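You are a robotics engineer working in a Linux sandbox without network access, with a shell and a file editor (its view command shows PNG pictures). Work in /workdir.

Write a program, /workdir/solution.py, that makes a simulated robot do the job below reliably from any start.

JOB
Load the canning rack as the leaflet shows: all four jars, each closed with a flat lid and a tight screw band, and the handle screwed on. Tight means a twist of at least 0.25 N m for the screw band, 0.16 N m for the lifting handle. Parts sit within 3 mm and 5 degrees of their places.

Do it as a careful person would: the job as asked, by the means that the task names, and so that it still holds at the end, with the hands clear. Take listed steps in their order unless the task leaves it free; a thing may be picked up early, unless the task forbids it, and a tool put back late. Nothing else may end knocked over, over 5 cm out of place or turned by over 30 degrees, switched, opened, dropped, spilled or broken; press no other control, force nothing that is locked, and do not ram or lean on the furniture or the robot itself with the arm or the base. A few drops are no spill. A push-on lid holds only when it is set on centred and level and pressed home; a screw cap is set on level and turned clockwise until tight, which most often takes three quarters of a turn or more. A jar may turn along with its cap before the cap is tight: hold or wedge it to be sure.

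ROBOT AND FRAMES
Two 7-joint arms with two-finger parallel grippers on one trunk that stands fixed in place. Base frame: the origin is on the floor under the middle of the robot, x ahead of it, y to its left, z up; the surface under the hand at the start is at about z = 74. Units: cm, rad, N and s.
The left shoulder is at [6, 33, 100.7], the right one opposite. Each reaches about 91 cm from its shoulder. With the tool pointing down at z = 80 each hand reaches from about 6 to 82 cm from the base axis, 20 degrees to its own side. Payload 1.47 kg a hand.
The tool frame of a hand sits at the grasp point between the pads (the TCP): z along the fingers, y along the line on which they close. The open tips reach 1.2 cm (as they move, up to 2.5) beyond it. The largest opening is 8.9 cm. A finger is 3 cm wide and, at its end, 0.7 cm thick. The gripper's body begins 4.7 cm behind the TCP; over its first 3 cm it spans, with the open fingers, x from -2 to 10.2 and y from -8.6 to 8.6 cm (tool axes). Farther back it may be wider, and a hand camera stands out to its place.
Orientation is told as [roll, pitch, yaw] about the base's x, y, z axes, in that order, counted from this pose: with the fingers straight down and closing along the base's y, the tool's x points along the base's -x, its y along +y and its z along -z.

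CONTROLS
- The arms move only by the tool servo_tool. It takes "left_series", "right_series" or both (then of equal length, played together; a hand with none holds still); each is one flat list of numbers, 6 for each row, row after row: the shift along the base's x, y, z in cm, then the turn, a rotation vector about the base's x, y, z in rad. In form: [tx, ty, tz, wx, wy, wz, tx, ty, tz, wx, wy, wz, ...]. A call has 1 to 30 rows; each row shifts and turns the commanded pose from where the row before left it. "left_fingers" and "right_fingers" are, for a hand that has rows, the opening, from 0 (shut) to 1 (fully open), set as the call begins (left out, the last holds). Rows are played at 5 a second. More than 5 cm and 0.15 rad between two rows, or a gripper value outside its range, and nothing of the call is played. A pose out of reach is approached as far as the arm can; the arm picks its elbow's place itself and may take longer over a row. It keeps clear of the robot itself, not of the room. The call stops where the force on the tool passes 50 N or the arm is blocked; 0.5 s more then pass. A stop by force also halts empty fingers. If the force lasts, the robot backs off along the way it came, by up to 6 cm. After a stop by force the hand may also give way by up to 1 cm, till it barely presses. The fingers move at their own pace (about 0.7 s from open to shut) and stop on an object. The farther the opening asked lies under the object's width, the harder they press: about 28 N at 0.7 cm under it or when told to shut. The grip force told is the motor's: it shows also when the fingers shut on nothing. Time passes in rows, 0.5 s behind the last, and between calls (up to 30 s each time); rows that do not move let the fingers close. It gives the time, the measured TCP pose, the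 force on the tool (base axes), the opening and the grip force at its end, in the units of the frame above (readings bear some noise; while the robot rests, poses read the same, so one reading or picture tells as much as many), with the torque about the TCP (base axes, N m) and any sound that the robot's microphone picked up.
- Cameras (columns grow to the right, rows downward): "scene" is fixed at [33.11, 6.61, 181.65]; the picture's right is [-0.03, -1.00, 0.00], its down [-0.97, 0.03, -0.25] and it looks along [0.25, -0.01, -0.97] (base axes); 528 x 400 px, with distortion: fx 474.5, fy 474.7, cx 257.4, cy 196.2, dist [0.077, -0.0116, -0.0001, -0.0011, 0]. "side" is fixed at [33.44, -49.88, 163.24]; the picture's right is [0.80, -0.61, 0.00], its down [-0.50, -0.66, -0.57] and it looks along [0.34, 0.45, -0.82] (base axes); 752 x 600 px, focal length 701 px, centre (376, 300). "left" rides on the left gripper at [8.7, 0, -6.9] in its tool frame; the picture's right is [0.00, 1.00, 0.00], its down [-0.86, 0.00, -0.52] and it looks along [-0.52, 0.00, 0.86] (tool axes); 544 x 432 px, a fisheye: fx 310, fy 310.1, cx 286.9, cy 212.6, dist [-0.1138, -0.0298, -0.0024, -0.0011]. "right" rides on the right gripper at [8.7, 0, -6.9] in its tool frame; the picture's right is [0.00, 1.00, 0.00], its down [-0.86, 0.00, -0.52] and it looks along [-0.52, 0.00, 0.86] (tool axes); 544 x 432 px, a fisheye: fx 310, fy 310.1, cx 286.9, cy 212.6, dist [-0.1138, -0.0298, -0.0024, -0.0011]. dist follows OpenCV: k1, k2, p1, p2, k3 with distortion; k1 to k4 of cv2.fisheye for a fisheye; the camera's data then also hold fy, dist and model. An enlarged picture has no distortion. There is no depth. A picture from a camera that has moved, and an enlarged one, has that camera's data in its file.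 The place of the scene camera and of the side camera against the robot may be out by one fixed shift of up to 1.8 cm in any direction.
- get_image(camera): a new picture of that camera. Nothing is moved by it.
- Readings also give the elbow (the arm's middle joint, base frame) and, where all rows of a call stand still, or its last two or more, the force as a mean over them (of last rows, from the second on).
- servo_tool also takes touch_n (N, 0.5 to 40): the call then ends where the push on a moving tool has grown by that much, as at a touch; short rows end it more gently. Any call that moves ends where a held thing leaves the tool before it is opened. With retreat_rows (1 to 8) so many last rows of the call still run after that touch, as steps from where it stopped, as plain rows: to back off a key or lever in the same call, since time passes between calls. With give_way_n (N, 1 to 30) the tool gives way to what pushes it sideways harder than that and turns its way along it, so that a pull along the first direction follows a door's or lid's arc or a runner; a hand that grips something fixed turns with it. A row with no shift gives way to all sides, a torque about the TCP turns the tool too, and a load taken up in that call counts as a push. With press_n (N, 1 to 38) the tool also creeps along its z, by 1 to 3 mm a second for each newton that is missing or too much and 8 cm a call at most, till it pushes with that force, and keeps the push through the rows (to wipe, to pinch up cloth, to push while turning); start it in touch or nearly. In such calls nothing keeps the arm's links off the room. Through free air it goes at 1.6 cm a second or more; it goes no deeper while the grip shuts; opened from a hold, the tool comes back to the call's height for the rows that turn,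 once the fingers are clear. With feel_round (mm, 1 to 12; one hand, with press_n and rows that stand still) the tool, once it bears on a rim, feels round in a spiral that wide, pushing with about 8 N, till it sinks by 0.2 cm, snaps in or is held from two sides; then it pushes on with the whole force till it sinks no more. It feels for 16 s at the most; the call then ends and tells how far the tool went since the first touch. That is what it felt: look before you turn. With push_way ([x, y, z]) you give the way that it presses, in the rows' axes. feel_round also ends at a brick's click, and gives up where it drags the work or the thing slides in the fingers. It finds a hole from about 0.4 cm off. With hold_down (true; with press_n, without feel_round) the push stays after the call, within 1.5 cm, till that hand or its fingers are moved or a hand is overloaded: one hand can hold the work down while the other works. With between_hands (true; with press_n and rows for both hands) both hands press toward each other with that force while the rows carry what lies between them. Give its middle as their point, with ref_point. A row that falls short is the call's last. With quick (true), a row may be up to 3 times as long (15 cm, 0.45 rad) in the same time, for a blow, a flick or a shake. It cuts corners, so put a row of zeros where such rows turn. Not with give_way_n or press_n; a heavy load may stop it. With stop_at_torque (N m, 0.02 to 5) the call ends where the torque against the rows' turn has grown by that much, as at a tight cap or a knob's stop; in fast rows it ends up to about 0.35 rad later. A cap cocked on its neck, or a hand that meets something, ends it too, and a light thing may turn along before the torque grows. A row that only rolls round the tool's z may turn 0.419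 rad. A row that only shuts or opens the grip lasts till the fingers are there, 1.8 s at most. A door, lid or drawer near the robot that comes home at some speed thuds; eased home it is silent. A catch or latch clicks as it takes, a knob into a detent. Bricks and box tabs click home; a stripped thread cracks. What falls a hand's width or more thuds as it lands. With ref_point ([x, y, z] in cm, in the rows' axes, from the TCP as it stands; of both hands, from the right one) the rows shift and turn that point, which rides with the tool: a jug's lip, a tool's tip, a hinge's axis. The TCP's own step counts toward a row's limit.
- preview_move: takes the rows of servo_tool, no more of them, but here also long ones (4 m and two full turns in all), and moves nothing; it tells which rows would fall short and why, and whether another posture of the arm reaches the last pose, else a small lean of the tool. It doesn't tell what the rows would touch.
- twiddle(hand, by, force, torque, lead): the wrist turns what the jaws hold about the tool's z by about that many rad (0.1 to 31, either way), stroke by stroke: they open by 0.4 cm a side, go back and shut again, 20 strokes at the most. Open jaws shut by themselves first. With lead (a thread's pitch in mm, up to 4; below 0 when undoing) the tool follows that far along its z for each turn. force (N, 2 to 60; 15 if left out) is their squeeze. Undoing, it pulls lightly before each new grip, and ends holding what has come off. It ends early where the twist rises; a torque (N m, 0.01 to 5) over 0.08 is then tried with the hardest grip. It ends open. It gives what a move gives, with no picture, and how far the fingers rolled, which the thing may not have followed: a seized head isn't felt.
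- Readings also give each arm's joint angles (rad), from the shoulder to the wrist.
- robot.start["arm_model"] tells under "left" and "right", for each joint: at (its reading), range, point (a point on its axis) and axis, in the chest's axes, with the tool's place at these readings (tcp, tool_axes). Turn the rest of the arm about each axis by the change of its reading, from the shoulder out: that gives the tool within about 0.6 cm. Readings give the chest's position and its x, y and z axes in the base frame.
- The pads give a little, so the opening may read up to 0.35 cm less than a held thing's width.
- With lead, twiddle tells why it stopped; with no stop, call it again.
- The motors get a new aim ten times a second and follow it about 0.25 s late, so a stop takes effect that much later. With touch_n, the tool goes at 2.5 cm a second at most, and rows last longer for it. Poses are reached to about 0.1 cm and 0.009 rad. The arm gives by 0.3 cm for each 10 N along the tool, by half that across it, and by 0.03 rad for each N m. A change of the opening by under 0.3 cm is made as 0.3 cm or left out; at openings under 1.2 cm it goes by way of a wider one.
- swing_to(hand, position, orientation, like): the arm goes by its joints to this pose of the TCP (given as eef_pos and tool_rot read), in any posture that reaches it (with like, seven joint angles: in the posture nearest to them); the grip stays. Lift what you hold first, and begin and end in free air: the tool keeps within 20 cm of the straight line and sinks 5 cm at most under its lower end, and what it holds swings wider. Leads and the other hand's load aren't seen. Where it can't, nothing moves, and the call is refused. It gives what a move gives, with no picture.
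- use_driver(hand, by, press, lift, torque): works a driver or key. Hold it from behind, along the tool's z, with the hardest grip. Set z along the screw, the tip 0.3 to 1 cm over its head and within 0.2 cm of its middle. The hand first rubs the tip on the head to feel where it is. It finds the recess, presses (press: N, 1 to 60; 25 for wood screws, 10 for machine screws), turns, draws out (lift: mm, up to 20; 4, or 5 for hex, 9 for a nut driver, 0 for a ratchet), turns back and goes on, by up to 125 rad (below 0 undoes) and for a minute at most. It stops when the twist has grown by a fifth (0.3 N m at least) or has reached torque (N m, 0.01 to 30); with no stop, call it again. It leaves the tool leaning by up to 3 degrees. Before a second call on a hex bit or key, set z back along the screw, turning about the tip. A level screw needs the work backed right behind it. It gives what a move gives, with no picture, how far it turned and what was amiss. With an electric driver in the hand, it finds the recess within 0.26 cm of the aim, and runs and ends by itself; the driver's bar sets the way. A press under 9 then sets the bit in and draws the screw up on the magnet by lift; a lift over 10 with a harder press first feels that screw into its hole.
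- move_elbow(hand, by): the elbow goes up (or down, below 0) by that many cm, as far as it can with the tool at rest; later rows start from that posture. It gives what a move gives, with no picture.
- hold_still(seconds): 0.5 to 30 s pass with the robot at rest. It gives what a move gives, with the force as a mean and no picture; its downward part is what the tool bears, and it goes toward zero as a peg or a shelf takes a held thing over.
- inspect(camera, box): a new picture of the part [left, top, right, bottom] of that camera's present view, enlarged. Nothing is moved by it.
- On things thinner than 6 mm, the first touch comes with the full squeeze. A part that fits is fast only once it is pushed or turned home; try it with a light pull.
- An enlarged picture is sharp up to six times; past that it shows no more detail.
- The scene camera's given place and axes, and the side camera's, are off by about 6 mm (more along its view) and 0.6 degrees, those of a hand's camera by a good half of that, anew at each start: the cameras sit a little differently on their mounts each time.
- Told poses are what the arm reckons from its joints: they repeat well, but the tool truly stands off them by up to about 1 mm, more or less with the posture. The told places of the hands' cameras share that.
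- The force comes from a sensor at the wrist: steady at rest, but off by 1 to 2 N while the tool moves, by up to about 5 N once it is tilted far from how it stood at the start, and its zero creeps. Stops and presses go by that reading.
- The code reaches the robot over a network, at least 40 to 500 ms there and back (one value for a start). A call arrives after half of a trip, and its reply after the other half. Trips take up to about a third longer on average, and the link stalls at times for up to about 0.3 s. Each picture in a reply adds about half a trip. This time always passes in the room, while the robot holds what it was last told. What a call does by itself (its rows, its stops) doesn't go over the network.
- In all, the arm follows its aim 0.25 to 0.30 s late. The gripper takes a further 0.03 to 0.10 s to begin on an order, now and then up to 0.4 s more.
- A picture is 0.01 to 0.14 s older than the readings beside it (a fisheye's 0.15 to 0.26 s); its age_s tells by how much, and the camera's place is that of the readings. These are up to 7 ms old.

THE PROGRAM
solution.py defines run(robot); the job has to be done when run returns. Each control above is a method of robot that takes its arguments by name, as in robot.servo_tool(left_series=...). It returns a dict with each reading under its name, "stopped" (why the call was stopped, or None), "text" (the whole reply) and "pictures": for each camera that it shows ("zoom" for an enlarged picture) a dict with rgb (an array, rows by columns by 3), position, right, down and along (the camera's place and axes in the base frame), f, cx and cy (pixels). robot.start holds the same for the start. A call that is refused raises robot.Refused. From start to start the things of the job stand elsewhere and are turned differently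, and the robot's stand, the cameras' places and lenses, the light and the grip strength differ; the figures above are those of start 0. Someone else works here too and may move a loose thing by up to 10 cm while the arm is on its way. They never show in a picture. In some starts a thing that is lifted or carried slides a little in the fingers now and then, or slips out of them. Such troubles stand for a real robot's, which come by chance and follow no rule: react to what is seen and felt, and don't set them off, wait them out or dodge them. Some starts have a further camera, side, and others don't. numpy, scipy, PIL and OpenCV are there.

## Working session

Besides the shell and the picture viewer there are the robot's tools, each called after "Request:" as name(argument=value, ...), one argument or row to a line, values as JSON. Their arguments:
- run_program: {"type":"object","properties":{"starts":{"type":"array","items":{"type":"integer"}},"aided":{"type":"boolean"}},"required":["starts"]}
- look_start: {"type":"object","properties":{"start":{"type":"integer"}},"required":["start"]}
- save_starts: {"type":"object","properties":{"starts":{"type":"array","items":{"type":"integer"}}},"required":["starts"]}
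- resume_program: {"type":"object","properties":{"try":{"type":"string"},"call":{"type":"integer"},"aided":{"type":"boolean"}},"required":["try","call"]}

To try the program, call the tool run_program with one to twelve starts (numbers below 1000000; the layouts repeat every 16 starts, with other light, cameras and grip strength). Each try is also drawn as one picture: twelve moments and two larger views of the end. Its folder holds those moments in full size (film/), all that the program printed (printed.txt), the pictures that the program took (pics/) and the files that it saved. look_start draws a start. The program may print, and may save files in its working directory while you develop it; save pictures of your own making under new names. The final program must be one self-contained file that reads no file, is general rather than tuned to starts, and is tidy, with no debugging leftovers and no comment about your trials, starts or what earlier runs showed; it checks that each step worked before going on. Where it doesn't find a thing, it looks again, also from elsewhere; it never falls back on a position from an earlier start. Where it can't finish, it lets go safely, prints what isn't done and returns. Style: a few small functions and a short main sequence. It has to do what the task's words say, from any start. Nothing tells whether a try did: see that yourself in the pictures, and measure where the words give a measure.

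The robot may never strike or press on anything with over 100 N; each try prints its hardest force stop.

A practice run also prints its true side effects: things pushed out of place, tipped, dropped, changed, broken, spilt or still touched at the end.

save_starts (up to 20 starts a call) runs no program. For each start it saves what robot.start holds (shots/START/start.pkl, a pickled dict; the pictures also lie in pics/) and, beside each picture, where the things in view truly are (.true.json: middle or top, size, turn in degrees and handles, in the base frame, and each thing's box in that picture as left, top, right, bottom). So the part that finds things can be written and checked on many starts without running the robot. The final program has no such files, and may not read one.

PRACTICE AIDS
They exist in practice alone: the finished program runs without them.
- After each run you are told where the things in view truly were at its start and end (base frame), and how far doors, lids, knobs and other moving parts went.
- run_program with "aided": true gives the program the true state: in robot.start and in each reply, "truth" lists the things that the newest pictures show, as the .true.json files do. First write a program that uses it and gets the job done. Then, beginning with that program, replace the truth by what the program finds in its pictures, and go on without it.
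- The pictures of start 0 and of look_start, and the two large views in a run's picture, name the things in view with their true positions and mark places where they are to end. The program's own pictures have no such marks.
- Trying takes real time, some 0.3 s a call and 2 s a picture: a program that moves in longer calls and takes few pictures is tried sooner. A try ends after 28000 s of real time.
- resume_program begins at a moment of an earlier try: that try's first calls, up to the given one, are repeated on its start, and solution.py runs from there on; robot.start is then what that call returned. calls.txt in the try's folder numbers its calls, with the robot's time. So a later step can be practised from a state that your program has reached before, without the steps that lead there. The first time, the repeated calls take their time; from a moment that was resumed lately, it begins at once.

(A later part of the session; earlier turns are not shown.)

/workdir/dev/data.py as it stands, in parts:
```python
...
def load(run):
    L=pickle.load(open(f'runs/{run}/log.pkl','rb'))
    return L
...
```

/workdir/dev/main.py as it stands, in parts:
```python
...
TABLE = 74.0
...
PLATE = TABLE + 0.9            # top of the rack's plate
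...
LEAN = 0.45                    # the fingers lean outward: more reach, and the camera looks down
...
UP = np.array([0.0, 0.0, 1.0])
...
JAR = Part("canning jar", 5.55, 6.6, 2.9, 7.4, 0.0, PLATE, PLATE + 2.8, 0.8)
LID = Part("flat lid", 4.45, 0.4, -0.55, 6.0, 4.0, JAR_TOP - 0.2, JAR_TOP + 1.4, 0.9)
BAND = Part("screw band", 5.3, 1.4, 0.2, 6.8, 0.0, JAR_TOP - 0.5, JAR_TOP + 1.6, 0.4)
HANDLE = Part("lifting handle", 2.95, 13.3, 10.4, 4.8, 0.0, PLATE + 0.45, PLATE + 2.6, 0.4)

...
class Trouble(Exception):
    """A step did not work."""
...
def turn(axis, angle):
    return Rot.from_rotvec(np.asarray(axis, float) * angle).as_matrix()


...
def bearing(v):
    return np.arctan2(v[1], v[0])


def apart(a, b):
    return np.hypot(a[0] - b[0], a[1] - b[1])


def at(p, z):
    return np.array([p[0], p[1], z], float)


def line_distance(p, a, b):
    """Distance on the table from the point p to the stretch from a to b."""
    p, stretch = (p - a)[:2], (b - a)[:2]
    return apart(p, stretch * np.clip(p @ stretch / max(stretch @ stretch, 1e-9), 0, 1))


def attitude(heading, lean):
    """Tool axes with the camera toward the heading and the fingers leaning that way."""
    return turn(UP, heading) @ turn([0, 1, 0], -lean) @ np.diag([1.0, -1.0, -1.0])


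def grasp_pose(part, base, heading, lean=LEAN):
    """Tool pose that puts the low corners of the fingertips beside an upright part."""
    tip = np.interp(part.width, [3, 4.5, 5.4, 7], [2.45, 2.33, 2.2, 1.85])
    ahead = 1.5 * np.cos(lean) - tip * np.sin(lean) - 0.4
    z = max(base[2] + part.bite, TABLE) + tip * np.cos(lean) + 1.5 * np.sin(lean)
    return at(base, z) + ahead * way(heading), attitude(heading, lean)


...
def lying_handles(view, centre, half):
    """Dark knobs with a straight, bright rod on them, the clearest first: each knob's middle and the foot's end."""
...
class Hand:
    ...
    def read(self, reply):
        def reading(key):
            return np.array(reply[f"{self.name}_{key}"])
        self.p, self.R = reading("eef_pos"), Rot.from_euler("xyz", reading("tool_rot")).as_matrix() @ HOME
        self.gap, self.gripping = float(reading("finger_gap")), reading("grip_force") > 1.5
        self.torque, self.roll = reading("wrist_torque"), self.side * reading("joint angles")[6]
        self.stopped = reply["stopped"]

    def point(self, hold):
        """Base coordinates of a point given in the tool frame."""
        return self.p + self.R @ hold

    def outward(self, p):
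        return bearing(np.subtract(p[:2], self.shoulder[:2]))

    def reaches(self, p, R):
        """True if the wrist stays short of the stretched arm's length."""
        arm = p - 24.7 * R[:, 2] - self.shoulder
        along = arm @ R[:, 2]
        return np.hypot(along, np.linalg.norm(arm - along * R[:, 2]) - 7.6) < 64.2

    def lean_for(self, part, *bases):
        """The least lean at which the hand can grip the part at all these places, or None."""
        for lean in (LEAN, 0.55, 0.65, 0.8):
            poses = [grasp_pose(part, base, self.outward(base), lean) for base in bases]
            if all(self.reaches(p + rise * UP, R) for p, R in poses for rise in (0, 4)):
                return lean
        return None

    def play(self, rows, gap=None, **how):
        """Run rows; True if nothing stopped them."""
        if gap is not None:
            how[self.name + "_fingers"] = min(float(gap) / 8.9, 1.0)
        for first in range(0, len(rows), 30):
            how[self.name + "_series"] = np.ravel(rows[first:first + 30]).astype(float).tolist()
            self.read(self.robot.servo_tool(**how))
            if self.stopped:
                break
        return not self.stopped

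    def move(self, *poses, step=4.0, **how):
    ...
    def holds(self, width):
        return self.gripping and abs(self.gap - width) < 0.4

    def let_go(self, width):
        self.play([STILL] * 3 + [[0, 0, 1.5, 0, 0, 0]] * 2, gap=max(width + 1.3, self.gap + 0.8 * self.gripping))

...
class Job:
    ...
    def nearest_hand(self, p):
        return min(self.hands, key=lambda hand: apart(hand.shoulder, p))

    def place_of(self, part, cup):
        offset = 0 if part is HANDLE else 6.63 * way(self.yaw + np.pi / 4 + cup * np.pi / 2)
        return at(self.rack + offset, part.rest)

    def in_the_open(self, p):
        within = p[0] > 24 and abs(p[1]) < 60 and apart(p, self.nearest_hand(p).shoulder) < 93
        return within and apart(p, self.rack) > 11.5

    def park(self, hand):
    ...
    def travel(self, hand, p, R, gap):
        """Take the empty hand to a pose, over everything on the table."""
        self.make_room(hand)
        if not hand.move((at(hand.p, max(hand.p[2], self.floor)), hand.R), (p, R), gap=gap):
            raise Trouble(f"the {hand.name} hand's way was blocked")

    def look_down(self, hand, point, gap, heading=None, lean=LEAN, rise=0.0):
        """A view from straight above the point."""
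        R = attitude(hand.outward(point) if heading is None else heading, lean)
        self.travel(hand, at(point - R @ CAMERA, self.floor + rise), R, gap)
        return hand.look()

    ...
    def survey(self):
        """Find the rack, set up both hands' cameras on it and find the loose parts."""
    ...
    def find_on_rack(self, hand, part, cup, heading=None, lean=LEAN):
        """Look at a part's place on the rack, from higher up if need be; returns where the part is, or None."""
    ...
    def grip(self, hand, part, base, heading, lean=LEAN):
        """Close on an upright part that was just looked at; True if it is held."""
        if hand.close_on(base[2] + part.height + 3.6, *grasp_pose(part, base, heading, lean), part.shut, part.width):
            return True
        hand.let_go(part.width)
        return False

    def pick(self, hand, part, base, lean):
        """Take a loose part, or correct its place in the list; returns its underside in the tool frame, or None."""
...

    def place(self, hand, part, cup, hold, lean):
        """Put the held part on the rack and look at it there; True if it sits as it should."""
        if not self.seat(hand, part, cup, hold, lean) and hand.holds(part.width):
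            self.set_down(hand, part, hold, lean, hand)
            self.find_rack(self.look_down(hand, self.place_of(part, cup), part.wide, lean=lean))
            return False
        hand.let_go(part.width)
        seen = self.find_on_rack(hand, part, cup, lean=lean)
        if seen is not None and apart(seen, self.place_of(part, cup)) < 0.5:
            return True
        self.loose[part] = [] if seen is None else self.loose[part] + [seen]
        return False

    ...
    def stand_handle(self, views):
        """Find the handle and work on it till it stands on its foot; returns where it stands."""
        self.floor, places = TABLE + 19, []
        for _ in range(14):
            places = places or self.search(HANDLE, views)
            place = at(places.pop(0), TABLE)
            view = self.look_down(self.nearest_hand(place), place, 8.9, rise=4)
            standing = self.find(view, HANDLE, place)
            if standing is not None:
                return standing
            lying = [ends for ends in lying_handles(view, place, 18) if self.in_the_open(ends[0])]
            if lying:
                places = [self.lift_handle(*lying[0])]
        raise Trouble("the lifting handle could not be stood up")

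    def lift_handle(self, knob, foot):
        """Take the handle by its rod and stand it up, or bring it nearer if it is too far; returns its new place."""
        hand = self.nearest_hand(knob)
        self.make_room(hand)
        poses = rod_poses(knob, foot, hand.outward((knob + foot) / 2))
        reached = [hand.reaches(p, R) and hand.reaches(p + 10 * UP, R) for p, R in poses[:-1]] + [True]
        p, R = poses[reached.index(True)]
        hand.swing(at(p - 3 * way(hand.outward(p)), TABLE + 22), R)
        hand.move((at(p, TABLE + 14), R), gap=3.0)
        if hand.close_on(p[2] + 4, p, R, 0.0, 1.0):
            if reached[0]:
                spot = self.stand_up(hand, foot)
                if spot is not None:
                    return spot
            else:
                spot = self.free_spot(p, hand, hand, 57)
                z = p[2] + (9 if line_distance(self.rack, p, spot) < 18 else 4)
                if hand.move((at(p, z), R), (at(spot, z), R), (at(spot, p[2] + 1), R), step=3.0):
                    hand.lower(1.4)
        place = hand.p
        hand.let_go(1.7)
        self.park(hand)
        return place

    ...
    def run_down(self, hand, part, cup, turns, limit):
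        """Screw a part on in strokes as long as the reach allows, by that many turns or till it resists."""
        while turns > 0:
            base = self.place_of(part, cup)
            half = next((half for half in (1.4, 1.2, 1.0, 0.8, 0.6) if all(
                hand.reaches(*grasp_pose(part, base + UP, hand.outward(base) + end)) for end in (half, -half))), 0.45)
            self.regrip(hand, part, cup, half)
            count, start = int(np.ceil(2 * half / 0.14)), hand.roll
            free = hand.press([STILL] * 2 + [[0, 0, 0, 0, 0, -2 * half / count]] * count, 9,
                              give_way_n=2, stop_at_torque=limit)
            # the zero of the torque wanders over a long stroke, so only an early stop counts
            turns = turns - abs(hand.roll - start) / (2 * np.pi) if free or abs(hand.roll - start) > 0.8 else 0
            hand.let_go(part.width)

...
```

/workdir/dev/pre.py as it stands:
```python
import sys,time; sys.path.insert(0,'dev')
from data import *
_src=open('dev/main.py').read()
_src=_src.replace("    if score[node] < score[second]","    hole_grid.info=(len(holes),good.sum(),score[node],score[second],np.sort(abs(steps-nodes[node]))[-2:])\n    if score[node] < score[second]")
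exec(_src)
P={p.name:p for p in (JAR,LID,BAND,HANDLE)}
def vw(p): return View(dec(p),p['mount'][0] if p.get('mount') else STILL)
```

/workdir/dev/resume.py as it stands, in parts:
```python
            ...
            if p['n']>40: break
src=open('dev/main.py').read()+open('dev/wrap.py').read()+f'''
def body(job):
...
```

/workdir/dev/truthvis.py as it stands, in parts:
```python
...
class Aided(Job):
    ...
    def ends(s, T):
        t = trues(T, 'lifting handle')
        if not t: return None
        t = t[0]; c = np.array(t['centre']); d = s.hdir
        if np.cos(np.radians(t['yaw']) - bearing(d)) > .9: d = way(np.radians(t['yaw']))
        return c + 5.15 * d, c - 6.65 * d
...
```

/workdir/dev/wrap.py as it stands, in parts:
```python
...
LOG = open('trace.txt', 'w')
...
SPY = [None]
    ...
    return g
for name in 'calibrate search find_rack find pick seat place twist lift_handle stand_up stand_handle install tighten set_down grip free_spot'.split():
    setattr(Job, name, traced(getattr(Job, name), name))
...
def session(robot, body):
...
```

View /workdir/v/a.png

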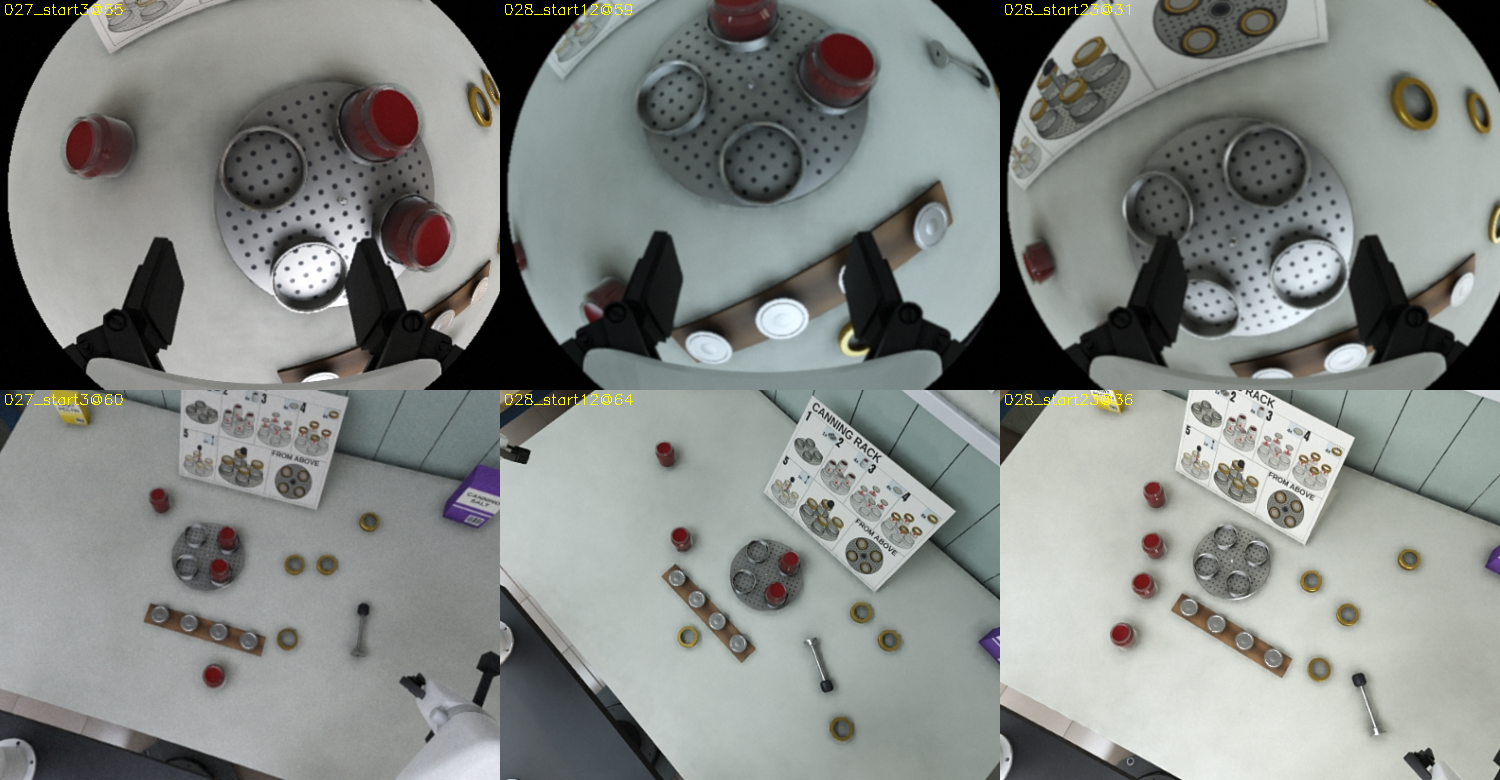

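```bash
cd /workdir && cp dev/main.py dev/main_033.py && python3 - <<'E'
s=open('dev/main.py').read()
def rep(a,b):
    global s
    assert s.count(a)==1,(s.count(a),a); s=s.replace(a,b)
rep('PLATE + 0.45, PLATE + 2.6, 0.4)','PLATE + 0.45, PLATE + 2.6, 0.7)')
rep('''    def play(self, rows, gap=None, **how):''','''    def swivel(self, part, base):
        """How far to either side of outward the hand can turn with the part there in its fingers."""
        for half in 1.4, 1.2, 1.0, 0.8, 0.6:
            if all(self.reaches(*grasp_pose(part, base + UP, self.outward(base) + end)) for end in (half, -half)):
                return half
        return 0.45

    def play(self, rows, gap=None, **how):''')
rep('''            base = self.place_of(part, cup)
            half = next((half for half in (1.4, 1.2, 1.0, 0.8, 0.6) if all(
                hand.reaches(*grasp_pose(part, base + UP, hand.outward(base) + end)) for end in (half, -half))), 0.45)
''','''            half = hand.swivel(part, self.place_of(part, cup))
''')
rep('''    def place(self, hand, part, cup, hold, lean):''','''    def centre_lid(self, cup):
        """Pinch a lid that lies askew on its jar, from two sides in turn, till it is on the middle."""
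        hand = self.nearest_hand(self.place_of(LID, cup))
        for side in (1, -1) * 3:
            base = self.place_of(LID, cup)
            heading = hand.outward(base) + side * min(hand.swivel(LID, base), 0.8)
            self.travel(hand, at(base, self.floor), attitude(heading, LEAN), 8.0)
            if self.grip(hand, LID, base, heading):
                hand.let_go(LID.width)
            seen = self.find_on_rack(hand, LID, cup)
            if seen is None or apart(seen, self.place_of(LID, cup)) < 0.3:
                return seen
        raise Trouble("a flat lid lies askew on its jar")

    def place(self, hand, part, cup, hold, lean):''')
rep('''        seen = self.find_on_rack(hand, part, cup, lean=lean)
        if seen is not None and apart(seen, self.place_of(part, cup)) < 0.5:
''','''        seen = self.find_on_rack(hand, part, cup, lean=lean)
        if part is LID and seen is not None and apart(seen, self.place_of(part, cup)) > 0.3:
            seen = self.centre_lid(cup)
        if seen is not None and apart(seen, self.place_of(part, cup)) < 0.5:
''')
rep('''            if standing is not None:
                return standing
            lying = [ends for ends in lying_handles(view, place, 18) if self.in_the_open(ends[0])]
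            if lying:
                places = [self.lift_handle(*lying[0])]
''','''            if standing is not None and apart(standing, place) < 1:
                return standing
            lying = [ends for ends in lying_handles(view, place, 18) if self.in_the_open(ends[0])]
            if lying:
                places = [self.lift_handle(*lying[0])]
            elif standing is not None:
                places.insert(0, standing)
''')
rep('''                z = p[2] + (9 if line_distance(self.rack, p, spot) < 18 else 4)
                if hand.move((at(p, z), R), (at(spot, z), R), (at(spot, p[2] + 1), R), step=3.0):
''','''                z = p[2] + (9 if line_distance(self.rack, p, spot) < 18 else 4)
                across = turn(UP, (hand.outward(spot) - bearing(knob - foot)) % np.pi - np.pi / 2) @ R
                if hand.move((at(p, z), R), (at(spot, z), across), (at(spot, p[2] + 1), across), step=3.0):
''')
open('dev/main.py','w').write(s)
w=open('dev/wrap.py').read()
w=w.replace("set_down grip free_spot'","set_down grip free_spot centre_lid'"); open('dev/wrap.py','w').write(w)
E
python3 dev/resume.py 033_start64 93 '    job.fitted[JAR]=[0,1,2,3]
    cup=min(range(4),key=lambda c:apart(job.place_of(LID,c),[75.3,4.9]))
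    job.centre_lid(cup)'
```

```text
(no output)
```

Request:
resume_program(
  try="033_start64",
  call=93,
  aided=true,
)

```text
start 64: the program ran to its end; ended at 172 s after 11 calls; force stops 0; side effects: none; picture: runs/034_start64/film.png
truly, at the start (base frame, cm): canning rack middle [69.5, 8.1, 75.4], turned 105.0 degrees; canning jar middle [70.3, 33.3, 77.3], turned -16.0 degrees; flat lid middle [52.0, 17.0, 76.2], turned -90.0 degrees; canning jar middle [66.4, 25.3, 77.3], turned -177.0 degrees; flat lid middle [52.0, 9.0, 76.2], turned -90.0 degrees; canning jar middle [79.8, 46.5, 77.3], turned 151.0 degrees; flat lid middle [52.0, 1.0, 76.2], turned -90.0 degrees; canning jar middle [86.8, 34.0, 77.3], turned 166.0 degrees; flat lid middle [52.0, -7.0, 76.2], turned -90.0 degrees; screw band middle [61.1, -14.5, 74.7], turned -176.0 degrees; screw band middle [80.7, -21.1, 74.7], turned -177.0 degrees; screw band middle [42.1, -3.6, 74.7], turned 98.0 degrees; screw band middle [51.7, -17.6, 74.7], turned 9.0 degrees; lifting handle middle [63.0, -36.6, 75.7], turned 157.0 degrees; lid stand middle [52.0, 5.0, 75.0], turned -90.0 degrees
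truly, at the end (base frame, cm): canning rack middle [69.5, 8.2, 75.4], turned 105.0 degrees; canning jar middle [75.3, 4.8, 78.2], turned -37.0 degrees; flat lid middle [52.0, 17.0, 76.2], turned -90.0 degrees; canning jar middle [66.2, 2.4, 78.2], turned 134.0 degrees; flat lid middle [75.3, 4.8, 81.5], turned -79.0 degrees; canning jar middle [72.9, 13.9, 78.2], turned 126.0 degrees; flat lid middle [66.2, 2.4, 81.5], turned -84.0 degrees; canning jar middle [63.9, 11.6, 78.2], turned 145.0 degrees; flat lid middle [52.0, -7.0, 76.2], turned -90.0 degrees; screw band middle [61.1, -14.5, 74.7], turned -176.0 degrees; screw band middle [80.7, -21.1, 74.7], turned -177.0 degrees; screw band middle [42.1, -3.6, 74.7], turned 98.0 degrees; screw band middle [51.7, -17.6, 74.7], turned 9.0 degrees; lifting handle middle [63.0, -36.6, 75.7], turned 157.0 degrees
DONE 7
```

```bash
cd /workdir && cat > dev/drops.py <<'E'

def body(job):
    job.survey()
    rng = np.random.default_rng(int(job.rack[0] * 1000))
    jars = np.mean(job.loose[JAR], axis=0)
    cups = sorted(range(4), key=lambda cup: -apart(job.place_of(JAR, cup), jars))
    for cup in cups:
        goal = job.place_of(JAR, cup)
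        if not job.loose[JAR]: break
        base = min(job.loose[JAR], key=lambda p: apart(p, goal))
        hand = job.nearest_hand(base); lean = hand.lean_for(JAR, base, goal) or 0.8
        hold = job.pick(hand, JAR, base, lean)
        if hold is None: continue
        start = hand.point(hold); d = (goal - start) * [1, 1, 0]; n = np.linalg.norm(d); d /= n
        ts = [t for t in np.arange(3, n, 0.2) if apart(start + t * d, job.rack) < 14.5]
        t = rng.choice(ts); q = start + (t - 1.0) * d
        R = attitude(hand.outward(q), lean)
        hand.move((hand.p + 8.5 * UP, hand.R), (at(q, TABLE + 8.5) - R @ hold, R), step=3.0)
        hand.play([[0, 0, -0.4, 0, 0, 0]] * 12, touch_n=3)
        if not hand.holds(JAR.width): continue
        hand.play([np.r_[2.0 * d, 0, 0, 0]] * 1 + [np.r_[1.0 * d + 1.5 * UP, 0, 0, 0]] * 2 + [[0, 0, 2, 0, 0, 0]] * 2, gap=8.9)
        job.look_down(hand, q, 8.9, rise=8)
        T = [x for x in SPY[0].truth if x['name'] == 'canning jar']
        j = min(T, key=lambda x: apart(x['centre'], q)); c = np.array(j['centre'])
        print('DROP', round(apart(q + d, job.rack), 1), 'rests', round(apart(c, job.rack), 1), j, file=LOG)
        hand = job.nearest_hand(c)
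        job.look_down(hand, c + [0.7, -0.5, 0], 8.9, rise=3)
        job.look_down(hand, c + [-5, 0, 0], 8.9, rise=3)
        job.look_down(hand, c + [0, 6, 0], 8.9, rise=3)
    for h in job.hands: job.park(h)
    job.robot.get_image(camera='scene')
def run(robot): session(robot, body)
E
cat dev/main.py dev/wrap.py dev/drops.py > solution.py
```

```text
(no output)
```

Request:
run_program(
  starts=[0,1,2,4,5,6,7,8],
  aided=true,
)

```text
start 0: the program ran to its end; ended at 150 s after 90 calls; force stops 0; side effects: cn jar1 broken; spilled 83 ml or g; something was spilt; picture: runs/035_start0/film.png
truly, at the start (base frame, cm): canning rack middle [69.5, 8.1, 75.4], turned 105.0 degrees; canning jar middle [70.3, 33.3, 77.3], turned -16.0 degrees; flat lid middle [52.0, 17.0, 76.2], turned -90.0 degrees; canning jar middle [66.4, 25.3, 77.3], turned -177.0 degrees; flat lid middle [52.0, 9.0, 76.2], turned -90.0 degrees; canning jar middle [79.8, 46.5, 77.3], turned 151.0 degrees; flat lid middle [52.0, 1.0, 76.2], turned -90.0 degrees; canning jar middle [86.8, 34.0, 77.3], turned 166.0 degrees; flat lid middle [52.0, -7.0, 76.2], turned -90.0 degrees; screw band middle [61.1, -14.5, 74.7], turned -176.0 degrees; screw band middle [80.7, -21.1, 74.7], turned -177.0 degrees; screw band middle [42.1, -3.6, 74.7], turned 98.0 degrees; screw band middle [51.7, -17.6, 74.7], turned 9.0 degrees; lifting handle middle [63.0, -36.6, 75.7], turned 157.0 degrees; lid stand middle [52.0, 5.0, 75.0], turned -90.0 degrees
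truly, at the end (base frame, cm): canning rack middle [69.5, 8.1, 75.4], turned 104.0 degrees; canning jar middle [75.4, 3.7, 78.9], turned -14.0 degrees; flat lid middle [52.0, 17.0, 76.2], turned -90.0 degrees; canning jar middle [-31.9, -263.4, -6002.2], turned -26.0 degrees; flat lid middle [52.0, 9.0, 76.2], turned -90.0 degrees; canning jar middle [72.8, 12.7, 78.9], turned 140.0 degrees; flat lid middle [52.0, 1.0, 76.2], turned -90.0 degrees; canning jar middle [52.2, 50.8, 76.8], turned 115.0 degrees; flat lid middle [52.0, -7.0, 76.2], turned -90.0 degrees; screw band middle [61.1, -14.5, 74.7], turned -176.0 degrees; screw band middle [80.7, -21.1, 74.7], turned -177.0 degrees; screw band middle [42.1, -3.6, 74.7], turned 98.0 degrees; screw band middle [51.7, -17.6, 74.7], turned 9.0 degrees; lifting handle middle [63.0, -36.6, 75.7], turned 157.0 degrees
DONE 89

start 1: the program ran to its end; ended at 157 s after 94 calls; force stops 0; side effects: none; picture: runs/035_start1/film.png
truly, at the start (base frame, cm): canning rack middle [71.7, -4.6, 75.4], turned 100.0 degrees; canning jar middle [60.3, 12.9, 77.3], turned -52.0 degrees; flat lid middle [51.5, 3.6, 76.2], turned -95.0 degrees; canning jar middle [72.8, 34.1, 77.3], turned -32.0 degrees; flat lid middle [50.8, -4.4, 76.2], turned -95.0 degrees; canning jar middle [60.9, 25.0, 77.3], turned 80.0 degrees; flat lid middle [50.0, -12.3, 76.2], turned -95.0 degrees; canning jar middle [81.0, 12.5, 77.3], turned 159.0 degrees; flat lid middle [49.3, -20.3, 76.2], turned -95.0 degrees; screw band middle [61.6, -25.6, 74.7], turned 8.0 degrees; screw band middle [60.9, -36.5, 74.7], turned -91.0 degrees; screw band middle [76.2, -25.4, 74.7], turned 98.0 degrees; screw band middle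 [78.9, -38.1, 74.7], turned -98.0 degrees; lifting handle middle [63.9, -41.7, 75.7], turned 55.0 degrees; lid stand middle [50.4, -8.4, 75.0], turned -95.0 degrees
truly, at the end (base frame, cm): canning rack middle [71.7, -4.7, 75.4], turned 100.0 degrees; canning jar middle [61.5, 5.6, 77.3], turned -76.0 degrees; flat lid middle [51.5, 3.6, 76.2], turned -95.0 degrees; canning jar middle [74.8, 7.2, 77.8], turned -52.0 degrees; flat lid middle [50.8, -4.4, 76.2], turned -95.0 degrees; canning jar middle [81.3, 9.1, 76.8], turned 103.0 degrees; flat lid middle [50.0, -12.3, 76.2], turned -95.0 degrees; canning jar middle [77.1, -5.7, 80.2], turned 137.0 degrees; flat lid middle [49.3, -20.3, 76.2], turned -95.0 degrees; screw band middle [61.6, -25.6, 74.7], turned 8.0 degrees; screw band middle [60.9, -36.5, 74.7], turned -91.0 degrees; screw band middle [76.2, -25.4, 74.7], turned 98.0 degrees; screw band middle [78.9, -38.1, 74.7], turned -98.0 degrees; lifting handle middle [63.9, -41.7, 75.7], turned 55.0 degrees
DONE 93

start 2: the program ran to its end; ended at 166 s after 94 calls; force stops 0; side effects: none; picture: runs/035_start2/film.png
truly, at the start (base frame, cm): canning rack middle [70.7, 2.4, 75.4], turned 174.0 degrees; canning jar middle [88.1, 30.2, 77.3], turned 174.0 degrees; flat lid middle [51.3, 19.0, 76.2], turned -91.0 degrees; canning jar middle [62.2, 18.6, 77.3], turned -87.0 degrees; flat lid middle [51.1, 11.0, 76.2], turned -91.0 degrees; canning jar middle [78.3, 26.1, 77.3], turned -52.0 degrees; flat lid middle [50.9, 3.0, 76.2], turned -91.0 degrees; canning jar middle [55.8, 28.1, 77.3], turned -81.0 degrees; flat lid middle [50.7, -5.0, 76.2], turned -91.0 degrees; screw band middle [76.5, -22.7, 74.7],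 turned 87.0 degrees; screw band middle [66.0, -23.8, 74.7], turned 171.0 degrees; screw band middle [59.6, -13.8, 74.7], turned -177.0 degrees; screw band middle [55.2, -40.7, 74.7], turned -48.0 degrees; lifting handle middle [45.3, -20.2, 75.7], turned -160.0 degrees; lid stand middle [51.0, 7.0, 75.0], turned -91.0 degrees
truly, at the end (base frame, cm): canning rack middle [70.7, 2.4, 75.4], turned 174.0 degrees; canning jar middle [80.4, 13.6, 76.8], turned 143.0 degrees; flat lid middle [51.3, 19.0, 76.2], turned -91.0 degrees; canning jar middle [73.9, -0.7, 80.2], turned -99.0 degrees; flat lid middle [51.1, 11.0, 76.2], turned -91.0 degrees; canning jar middle [69.1, 3.0, 78.7], turned -57.0 degrees; flat lid middle [50.9, 3.0, 76.2], turned -91.0 degrees; canning jar middle [61.9, 15.1, 76.8], turned -152.0 degrees; flat lid middle [50.7, -5.0, 76.2], turned -91.0 degrees; screw band middle [76.5, -22.7, 74.7], turned 87.0 degrees; screw band middle [66.0, -23.8, 74.7], turned 171.0 degrees; screw band middle [59.6, -13.8, 74.7], turned -177.0 degrees; screw band middle [55.2, -40.7, 74.7], turned -48.0 degrees; lifting handle middle [45.3, -20.2, 75.7], turned -160.0 degrees
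DONE 93

start 4: the program ran to its end; ended at 167 s after 98 calls; force stops 0; side effects: none; picture: runs/035_start4/film.png
truly, at the start (base frame, cm): canning rack middle [73.3, -14.2, 75.4], turned -92.0 degrees; canning jar middle [73.2, 2.3, 77.3], turned 119.0 degrees; flat lid middle [51.7, 5.3, 76.2], turned -108.0 degrees; canning jar middle [61.5, 30.6, 77.3], turned 140.0 degrees; flat lid middle [49.2, -2.3, 76.2], turned -108.0 degrees; canning jar middle [63.5, 11.5, 77.3], turned 137.0 degrees; flat lid middle [46.7, -9.9, 76.2], turned -108.0 degrees; canning jar middle [46.0, 15.9, 77.3], turned 52.0 degrees; flat lid middle [44.2, -17.5, 76.2], turned -108.0 degrees; screw band middle [58.4, -46.5, 74.7], turned 15.0 degrees; screw band middle [64.1, -31.8, 74.7], turned -16.0 degrees; screw band middle [74.0, -29.9, 74.7], turned -85.0 degrees; screw band middle [89.7, -40.0, 74.7], turned 28.0 degrees; lifting handle middle [46.7, -35.9, 75.7], turned -46.0 degrees; lid stand middle [48.0, -6.1, 75.0], turned -108.0 degrees
truly, at the end (base frame, cm): canning rack middle [73.3, -14.2, 75.4], turned -92.0 degrees; canning jar middle [82.4, 21.2, 76.8], turned -114.0 degrees; flat lid middle [51.7, 5.3, 76.2], turned -108.0 degrees; canning jar middle [67.4, 0.2, 77.3], turned 117.0 degrees; flat lid middle [49.2, -2.3, 76.2], turned -108.0 degrees; canning jar middle [67.4, -12.0, 80.2], turned 124.0 degrees; flat lid middle [46.7, -9.9, 76.2], turned -108.0 degrees; canning jar middle [76.2, -8.3, 80.2], turned 45.0 degrees; flat lid middle [44.2, -17.5, 76.2], turned -108.0 degrees; screw band middle [58.4, -46.5, 74.7], turned 15.0 degrees; screw band middle [64.1, -31.8, 74.7], turned -16.0 degrees; screw band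 middle [74.0, -29.9, 74.7], turned -85.0 degrees; screw band middle [89.7, -40.0, 74.7], turned 28.0 degrees; lifting handle middle [46.7, -35.9, 75.7], turned -46.0 degrees
DONE 97

start 5: the program ran to its end; ended at 143 s after 94 calls; force stops 0; side effects: none; picture: runs/035_start5/film.png
truly, at the start (base frame, cm): canning rack middle [70.4, -6.7, 75.4], turned -2.0 degrees; canning jar middle [60.3, 16.3, 77.3], turned 67.0 degrees; flat lid middle [49.9, 6.7, 76.2], turned -90.0 degrees; canning jar middle [65.0, 29.3, 77.3], turned 100.0 degrees; flat lid middle [50.0, -1.3, 76.2], turned -90.0 degrees; canning jar middle [39.3, -5.8, 77.3], turned 139.0 degrees; flat lid middle [50.0, -9.3, 76.2], turned -90.0 degrees; canning jar middle [75.1, 17.2, 77.3], turned -9.0 degrees; flat lid middle [50.0, -17.3, 76.2], turned -90.0 degrees; screw band middle [55.8, -36.1, 74.7], turned 65.0 degrees; screw band middle [66.3, -31.4, 74.7], turned -62.0 degrees; screw band middle [79.4, -28.9, 74.7], turned 76.0 degrees; screw band middle [55.2, -27.1, 74.7], turned 150.0 degrees; lifting handle middle [80.4, -44.7, 75.7], turned 102.0 degrees; lid stand middle [50.0, -5.3, 75.0], turned -90.0 degrees
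truly, at the end (base frame, cm): canning rack middle [70.5, -6.8, 75.4], turned -1.0 degrees; canning jar middle [69.3, 7.1, 77.3], turned 96.0 degrees; flat lid middle [46.4, 16.3, 74.2], turned 118.0 degrees; canning jar middle [45.7, 3.8, 77.7], turned 124.0 degrees; flat lid middle [48.7, -4.3, 75.4], turned -68.0 degrees; canning jar middle [57.7, -22.5, 76.7], turned -90.0 degrees; flat lid middle [50.1, -9.3, 76.2], turned -89.0 degrees; canning jar middle [79.8, 13.9, 77.3], turned -15.0 degrees; flat lid middle [50.3, -17.3, 76.2], turned -89.0 degrees; screw band middle [55.8, -36.1, 74.7], turned 65.0 degrees; screw band middle [66.3, -31.4, 74.7], turned -62.0 degrees; screw band middle [79.4, -28.9, 74.7], turned 76.0 degrees; screw band middle [55.0, -27.7, 74.7], turned 148.0 degrees; lifting handle middle [80.4, -44.7, 75.7], turned 102.0 degrees
DONE 93

start 6: the program ran to its end; ended at 142 s after 94 calls; force stops 0; side effects: none; picture: runs/035_start6/film.png
truly, at the start (base frame, cm): canning rack middle [68.7, 4.6, 75.4], turned 12.0 degrees; canning jar middle [44.0, 3.6, 77.3], turned 152.0 degrees; flat lid middle [52.0, 12.0, 76.2], turned -90.0 degrees; canning jar middle [69.6, 28.2, 77.3], turned -75.0 degrees; flat lid middle [52.0, 4.0, 76.2], turned -90.0 degrees; canning jar middle [84.3, 28.5, 77.3], turned 62.0 degrees; flat lid middle [52.0, -4.0, 76.2], turned -90.0 degrees; canning jar middle [59.9, 25.1, 77.3], turned -123.0 degrees; flat lid middle [52.0, -12.0, 76.2], turned -90.0 degrees; screw band middle [69.9, -23.5, 74.7], turned 162.0 degrees; screw band middle [61.6, -39.7, 74.7], turned -120.0 degrees; screw band middle [68.8, -12.1, 74.7], turned -89.0 degrees; screw band middle [85.3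, -34.2, 74.7], turned 178.0 degrees; lifting handle middle [79.8, -41.6, 75.7], turned -9.0 degrees; lid stand middle [52.0, 0.0, 75.0], turned -90.0 degrees
truly, at the end (base frame, cm): canning rack middle [68.7, 4.6, 75.4], turned 12.0 degrees; canning jar middle [63.0, -0.4, 80.2], turned 159.0 degrees; flat lid middle [52.0, 12.0, 76.2], turned -90.0 degrees; canning jar middle [73.5, 16.9, 77.3], turned 22.0 degrees; flat lid middle [52.0, 4.0, 76.2], turned -90.0 degrees; canning jar middle [64.9, 9.7, 80.2], turned 44.0 degrees; flat lid middle [52.0, -4.0, 76.2], turned -90.0 degrees; canning jar middle [80.6, 36.8, 76.8], turned 53.0 degrees; flat lid middle [52.0, -12.0, 76.2], turned -90.0 degrees; screw band middle [69.9, -23.5, 74.7], turned 162.0 degrees; screw band middle [61.6, -39.7, 74.7], turned -120.0 degrees; screw band middle [68.8, -12.1, 74.7], turned -89.0 degrees; screw band middle [85.3, -34.2, 74.7], turned 178.0 degrees; lifting handle middle [79.8, -41.6, 75.7], turned -9.0 degrees
DONE 93

start 7: the program ran to its end; ended at 113 s after 74 calls; force stops 0; side effects: none; picture: runs/035_start7/film.png
truly, at the start (base frame, cm): canning rack middle [70.9, 4.4, 75.4], turned 176.0 degrees; canning jar middle [42.0, 18.9, 77.3], turned -108.0 degrees; flat lid middle [55.0, 8.4, 76.2], turned -95.0 degrees; canning jar middle [78.0, 31.0, 77.3], turned -52.0 degrees; flat lid middle [54.3, 0.4, 76.2], turned -95.0 degrees; canning jar middle [54.8, 20.8, 77.3], turned -174.0 degrees; flat lid middle [53.6, -7.6, 76.2], turned -95.0 degrees; canning jar middle [65.8, 26.7, 77.3], turned 51.0 degrees; flat lid middle [52.8, -15.5, 76.2], turned -95.0 degrees; screw band middle [70.8, -27.8, 74.7], turned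 -154.0 degrees; screw band middle [55.5, -26.4, 74.7], turned 24.0 degrees; screw band middle [74.9, -16.3, 74.7], turned -102.0 degrees; screw band middle [91.2, -36.8, 74.7], turned 163.0 degrees; lifting handle middle [53.2, -39.1, 75.7], turned 40.0 degrees; lid stand middle [53.9, -3.6, 75.0], turned -95.0 degrees
truly, at the end (base frame, cm): canning rack middle [70.9, 4.4, 75.4], turned 176.0 degrees; canning jar middle [42.0, 18.9, 77.3], turned -108.0 degrees; flat lid middle [54.8, 8.1, 76.2], turned -94.0 degrees; canning jar middle [76.0, 9.2, 80.0], turned -75.0 degrees; flat lid middle [54.3, 0.4, 76.2], turned -95.0 degrees; canning jar middle [56.1, 13.4, 77.7], turned 145.0 degrees; flat lid middle [53.6, -7.6, 76.2], turned -95.0 degrees; canning jar middle [72.6, 4.7, 78.7], turned 27.0 degrees; flat lid middle [52.9, -15.5, 76.2], turned -95.0 degrees; screw band middle [70.8, -27.8, 74.7], turned -154.0 degrees; screw band middle [55.5, -26.4, 74.7], turned 24.0 degrees; screw band middle [74.9, -16.3, 74.7], turned -102.0 degrees; screw band middle [91.2, -36.8, 74.7], turned 163.0 degrees; lifting handle middle [53.2, -39.1, 75.7], turned 40.0 degrees
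DONE 73

start 8: the program ran to its end; ended at 193 s after 87 calls; force stops 0; side effects: none; picture: runs/035_start8/film.png
truly, at the start (base frame, cm): canning rack middle [69.6, -6.1, 75.4], turned -82.0 degrees; canning jar middle [65.8, 10.8, 77.3], turned 148.0 degrees; flat lid middle [52.5, -2.7, 76.2], turned -92.0 degrees; canning jar middle [56.1, 23.0, 77.3], turned -11.0 degrees; flat lid middle [52.2, -10.7, 76.2], turned -92.0 degrees; canning jar middle [86.2, 20.6, 77.3], turned -97.0 degrees; flat lid middle [51.9, -18.7, 76.2], turned -92.0 degrees; canning jar middle [76.0, 18.3, 77.3], turned -29.0 degrees; flat lid middle [51.6, -26.7, 76.2], turned -92.0 degrees; screw band middle [76.4, -23.5, 74.7], turned 144.0 degrees; screw band middle [87.1, -41.2, 74.7], turned 59.0 degrees; screw band middle [42.6, -8.0, 74.7], turned 75.0 degrees; screw band middle [59.0, -35.3, 74.7], turned 86.0 degrees; lifting handle middle [67.7, -27.8, 75.7], turned -104.0 degrees; lid stand middle [52.0, -14.7, 75.0], turned -92.0 degrees
truly, at the end (base frame, cm): canning rack middle [69.6, -6.2, 75.4], turned -82.0 degrees; canning jar middle [67.1, 5.9, 77.8], turned 164.0 degrees; flat lid middle [52.5, -2.7, 76.2], turned -92.0 degrees; canning jar middle [59.4, 3.3, 76.8], turned -84.0 degrees; flat lid middle [52.2, -10.7, 76.2], turned -92.0 degrees; canning jar middle [87.8, 23.9, 76.8], turned -25.0 degrees; flat lid middle [51.9, -18.7, 76.2], turned -92.0 degrees; canning jar middle [85.8, 0.4, 76.8], turned -3.0 degrees; flat lid middle [51.6, -26.7, 76.2], turned -92.0 degrees; screw band middle [76.4, -23.5, 74.7], turned 144.0 degrees; screw band middle [87.1, -41.2, 74.7], turned 59.0 degrees; screw band middle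 [42.6, -8.0, 74.7], turned 75.0 degrees; screw band middle [59.0, -35.3, 74.7], turned 86.0 degrees; lifting handle middle [67.7, -27.8, 75.7], turned -104.0 degrees
DONE 80
```

```bash
cd /workdir && grep -h DROP runs/035_*/trace.txt | sed -e "s/{'name': 'canning jar', //" -e "s/'size': \[5.6, 5.6, 6.6\], //" -e "s/, 'foot.*//" | sort -k2 -n; python3 - <<'E'
import pickle,cv2,numpy as np,glob,re,ast
ims=[]
for d in sorted(glob.glob('/workdir/runs/035_*')):
    L=pickle.load(open(d+'/log.pkl','rb')); T=open(d+'/trace.txt').read().split('\n')
    for i,l in enumerate(T):
        if l.startswith('DROP'):
            j=ast.literal_eval(l[l.index('{'):])
            k=next(int(x.split()[1]) for x in T[i:] if x.startswith('      pic'))
            im=cv2.imdecode(L[k]['rgb'],1)[...,::-1][110:310,187:387].copy(); cv2.putText(im,f"{d[-1]}:{k} t{j['tilt']}",(3,14),0,.5,(0,255,255),1); ims.append(im)
while len(ims)%8: ims.append(0*ims[0])
cv2.imwrite('/workdir/v/a.png',np.vstack([np.hstack(ims[i:i+8]) for i in range(0,len(ims),8)]))
E
```

```text
DROP 4.1 rests 1.8 'centre': [72.6, 4.7, 78.7], 'yaw': 26.0, 'tilt': 66
DROP 4.3 rests 1.7 'centre': [69.1, 3.0, 78.7], 'yaw': -57.0, 'tilt': 68
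DROP 5.4 rests 25.0 'centre': [70.3, 33.3, 77.3], 'yaw': -16.0, 'tilt': 0
DROP 5.4 rests 4.5 'centre': [73.9, -0.7, 80.2], 'yaw': -99.0, 'tilt': 0
DROP 5.8 rests 17.4 'centre': [85.8, 0.4, 76.8], 'yaw': -3.0, 'tilt': 90
DROP 5.9 rests 6.3 'centre': [67.4, -12.0, 80.2], 'yaw': 124.0, 'tilt': 0
DROP 6.1 rests 5.5 'centre': [77.1, -5.7, 80.2], 'yaw': 137.0, 'tilt': 0
DROP 6.4 rests 7.4 'centre': [75.4, 3.7, 78.9], 'yaw': -14.0, 'tilt': 56
DROP 6.5 rests 6.4 'centre': [64.9, 9.7, 80.2], 'yaw': 44.0, 'tilt': 0
DROP 6.5 rests 7.4 'centre': [75.4, 3.7, 78.9], 'yaw': -14.0, 'tilt': 56
DROP 6.6 rests 6.4 'centre': [76.2, -8.3, 80.2], 'yaw': 45.0, 'tilt': 0
DROP 6.9 rests 7.1 'centre': [76.0, 9.2, 80.0], 'yaw': -75.0, 'tilt': 14
DROP 7.1 rests 5.5 'centre': [72.8, 12.7, 78.9], 'yaw': 140.0, 'tilt': 54
DROP 7.4 rests 13.0 'centre': [73.5, 16.9, 77.3], 'yaw': 22.0, 'tilt': 0
DROP 7.4 rests 27.4 'centre': [63.5, 11.5, 77.3], 'yaw': 137.0, 'tilt': 0
DROP 8.7 rests 7.8 'centre': [63.0, -0.4, 80.2], 'yaw': 159.0, 'tilt': 0
DROP 9.0 rests 15.4 'centre': [61.9, 15.1, 76.8], 'yaw': -152.0, 'tilt': 90
DROP 9.5 rests 20.3 'centre': [57.7, -22.5, 76.7], 'yaw': -90.0, 'tilt': 90
DROP 10.6 rests 14.8 'centre': [80.4, 13.6, 76.8], 'yaw': 143.0, 'tilt': 90
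DROP 11.0 rests 12.1 'centre': [74.8, 7.2, 77.8], 'yaw': -52.0, 'tilt': 12
DROP 11.2 rests 12.2 'centre': [65.9, 5.5, 77.8], 'yaw': 146.0, 'tilt': 12
DROP 11.5 rests 13.9 'centre': [69.3, 7.1, 77.3], 'yaw': 96.0, 'tilt': 0
DROP 11.6 rests 13.9 'centre': [69.3, 7.1, 77.3], 'yaw': 96.0, 'tilt': 0
DROP 12.4 rests 14.0 'centre': [59.4, 3.3, 76.8], 'yaw': -84.0, 'tilt': 90
DROP 12.5 rests 17.3 'centre': [56.1, 13.4, 77.7], 'yaw': 145.0, 'tilt': 12
DROP 12.7 rests 12.8 'centre': [73.4, 16.7, 77.3], 'yaw': 22.0, 'tilt': 0
DROP 12.7 rests 14.4 'centre': [61.5, 5.6, 77.3], 'yaw': -76.0, 'tilt': 0
DROP 13.5 rests 14.4 'centre': [61.5, 5.6, 77.3], 'yaw': -76.0, 'tilt': 0
DROP 13.6 rests 15.6 'centre': [75.3, 8.1, 77.3], 'yaw': -15.0, 'tilt': 0
DROP 14.0 rests 15.5 'centre': [67.4, 0.2, 77.3], 'yaw': 117.0, 'tilt': 0
```

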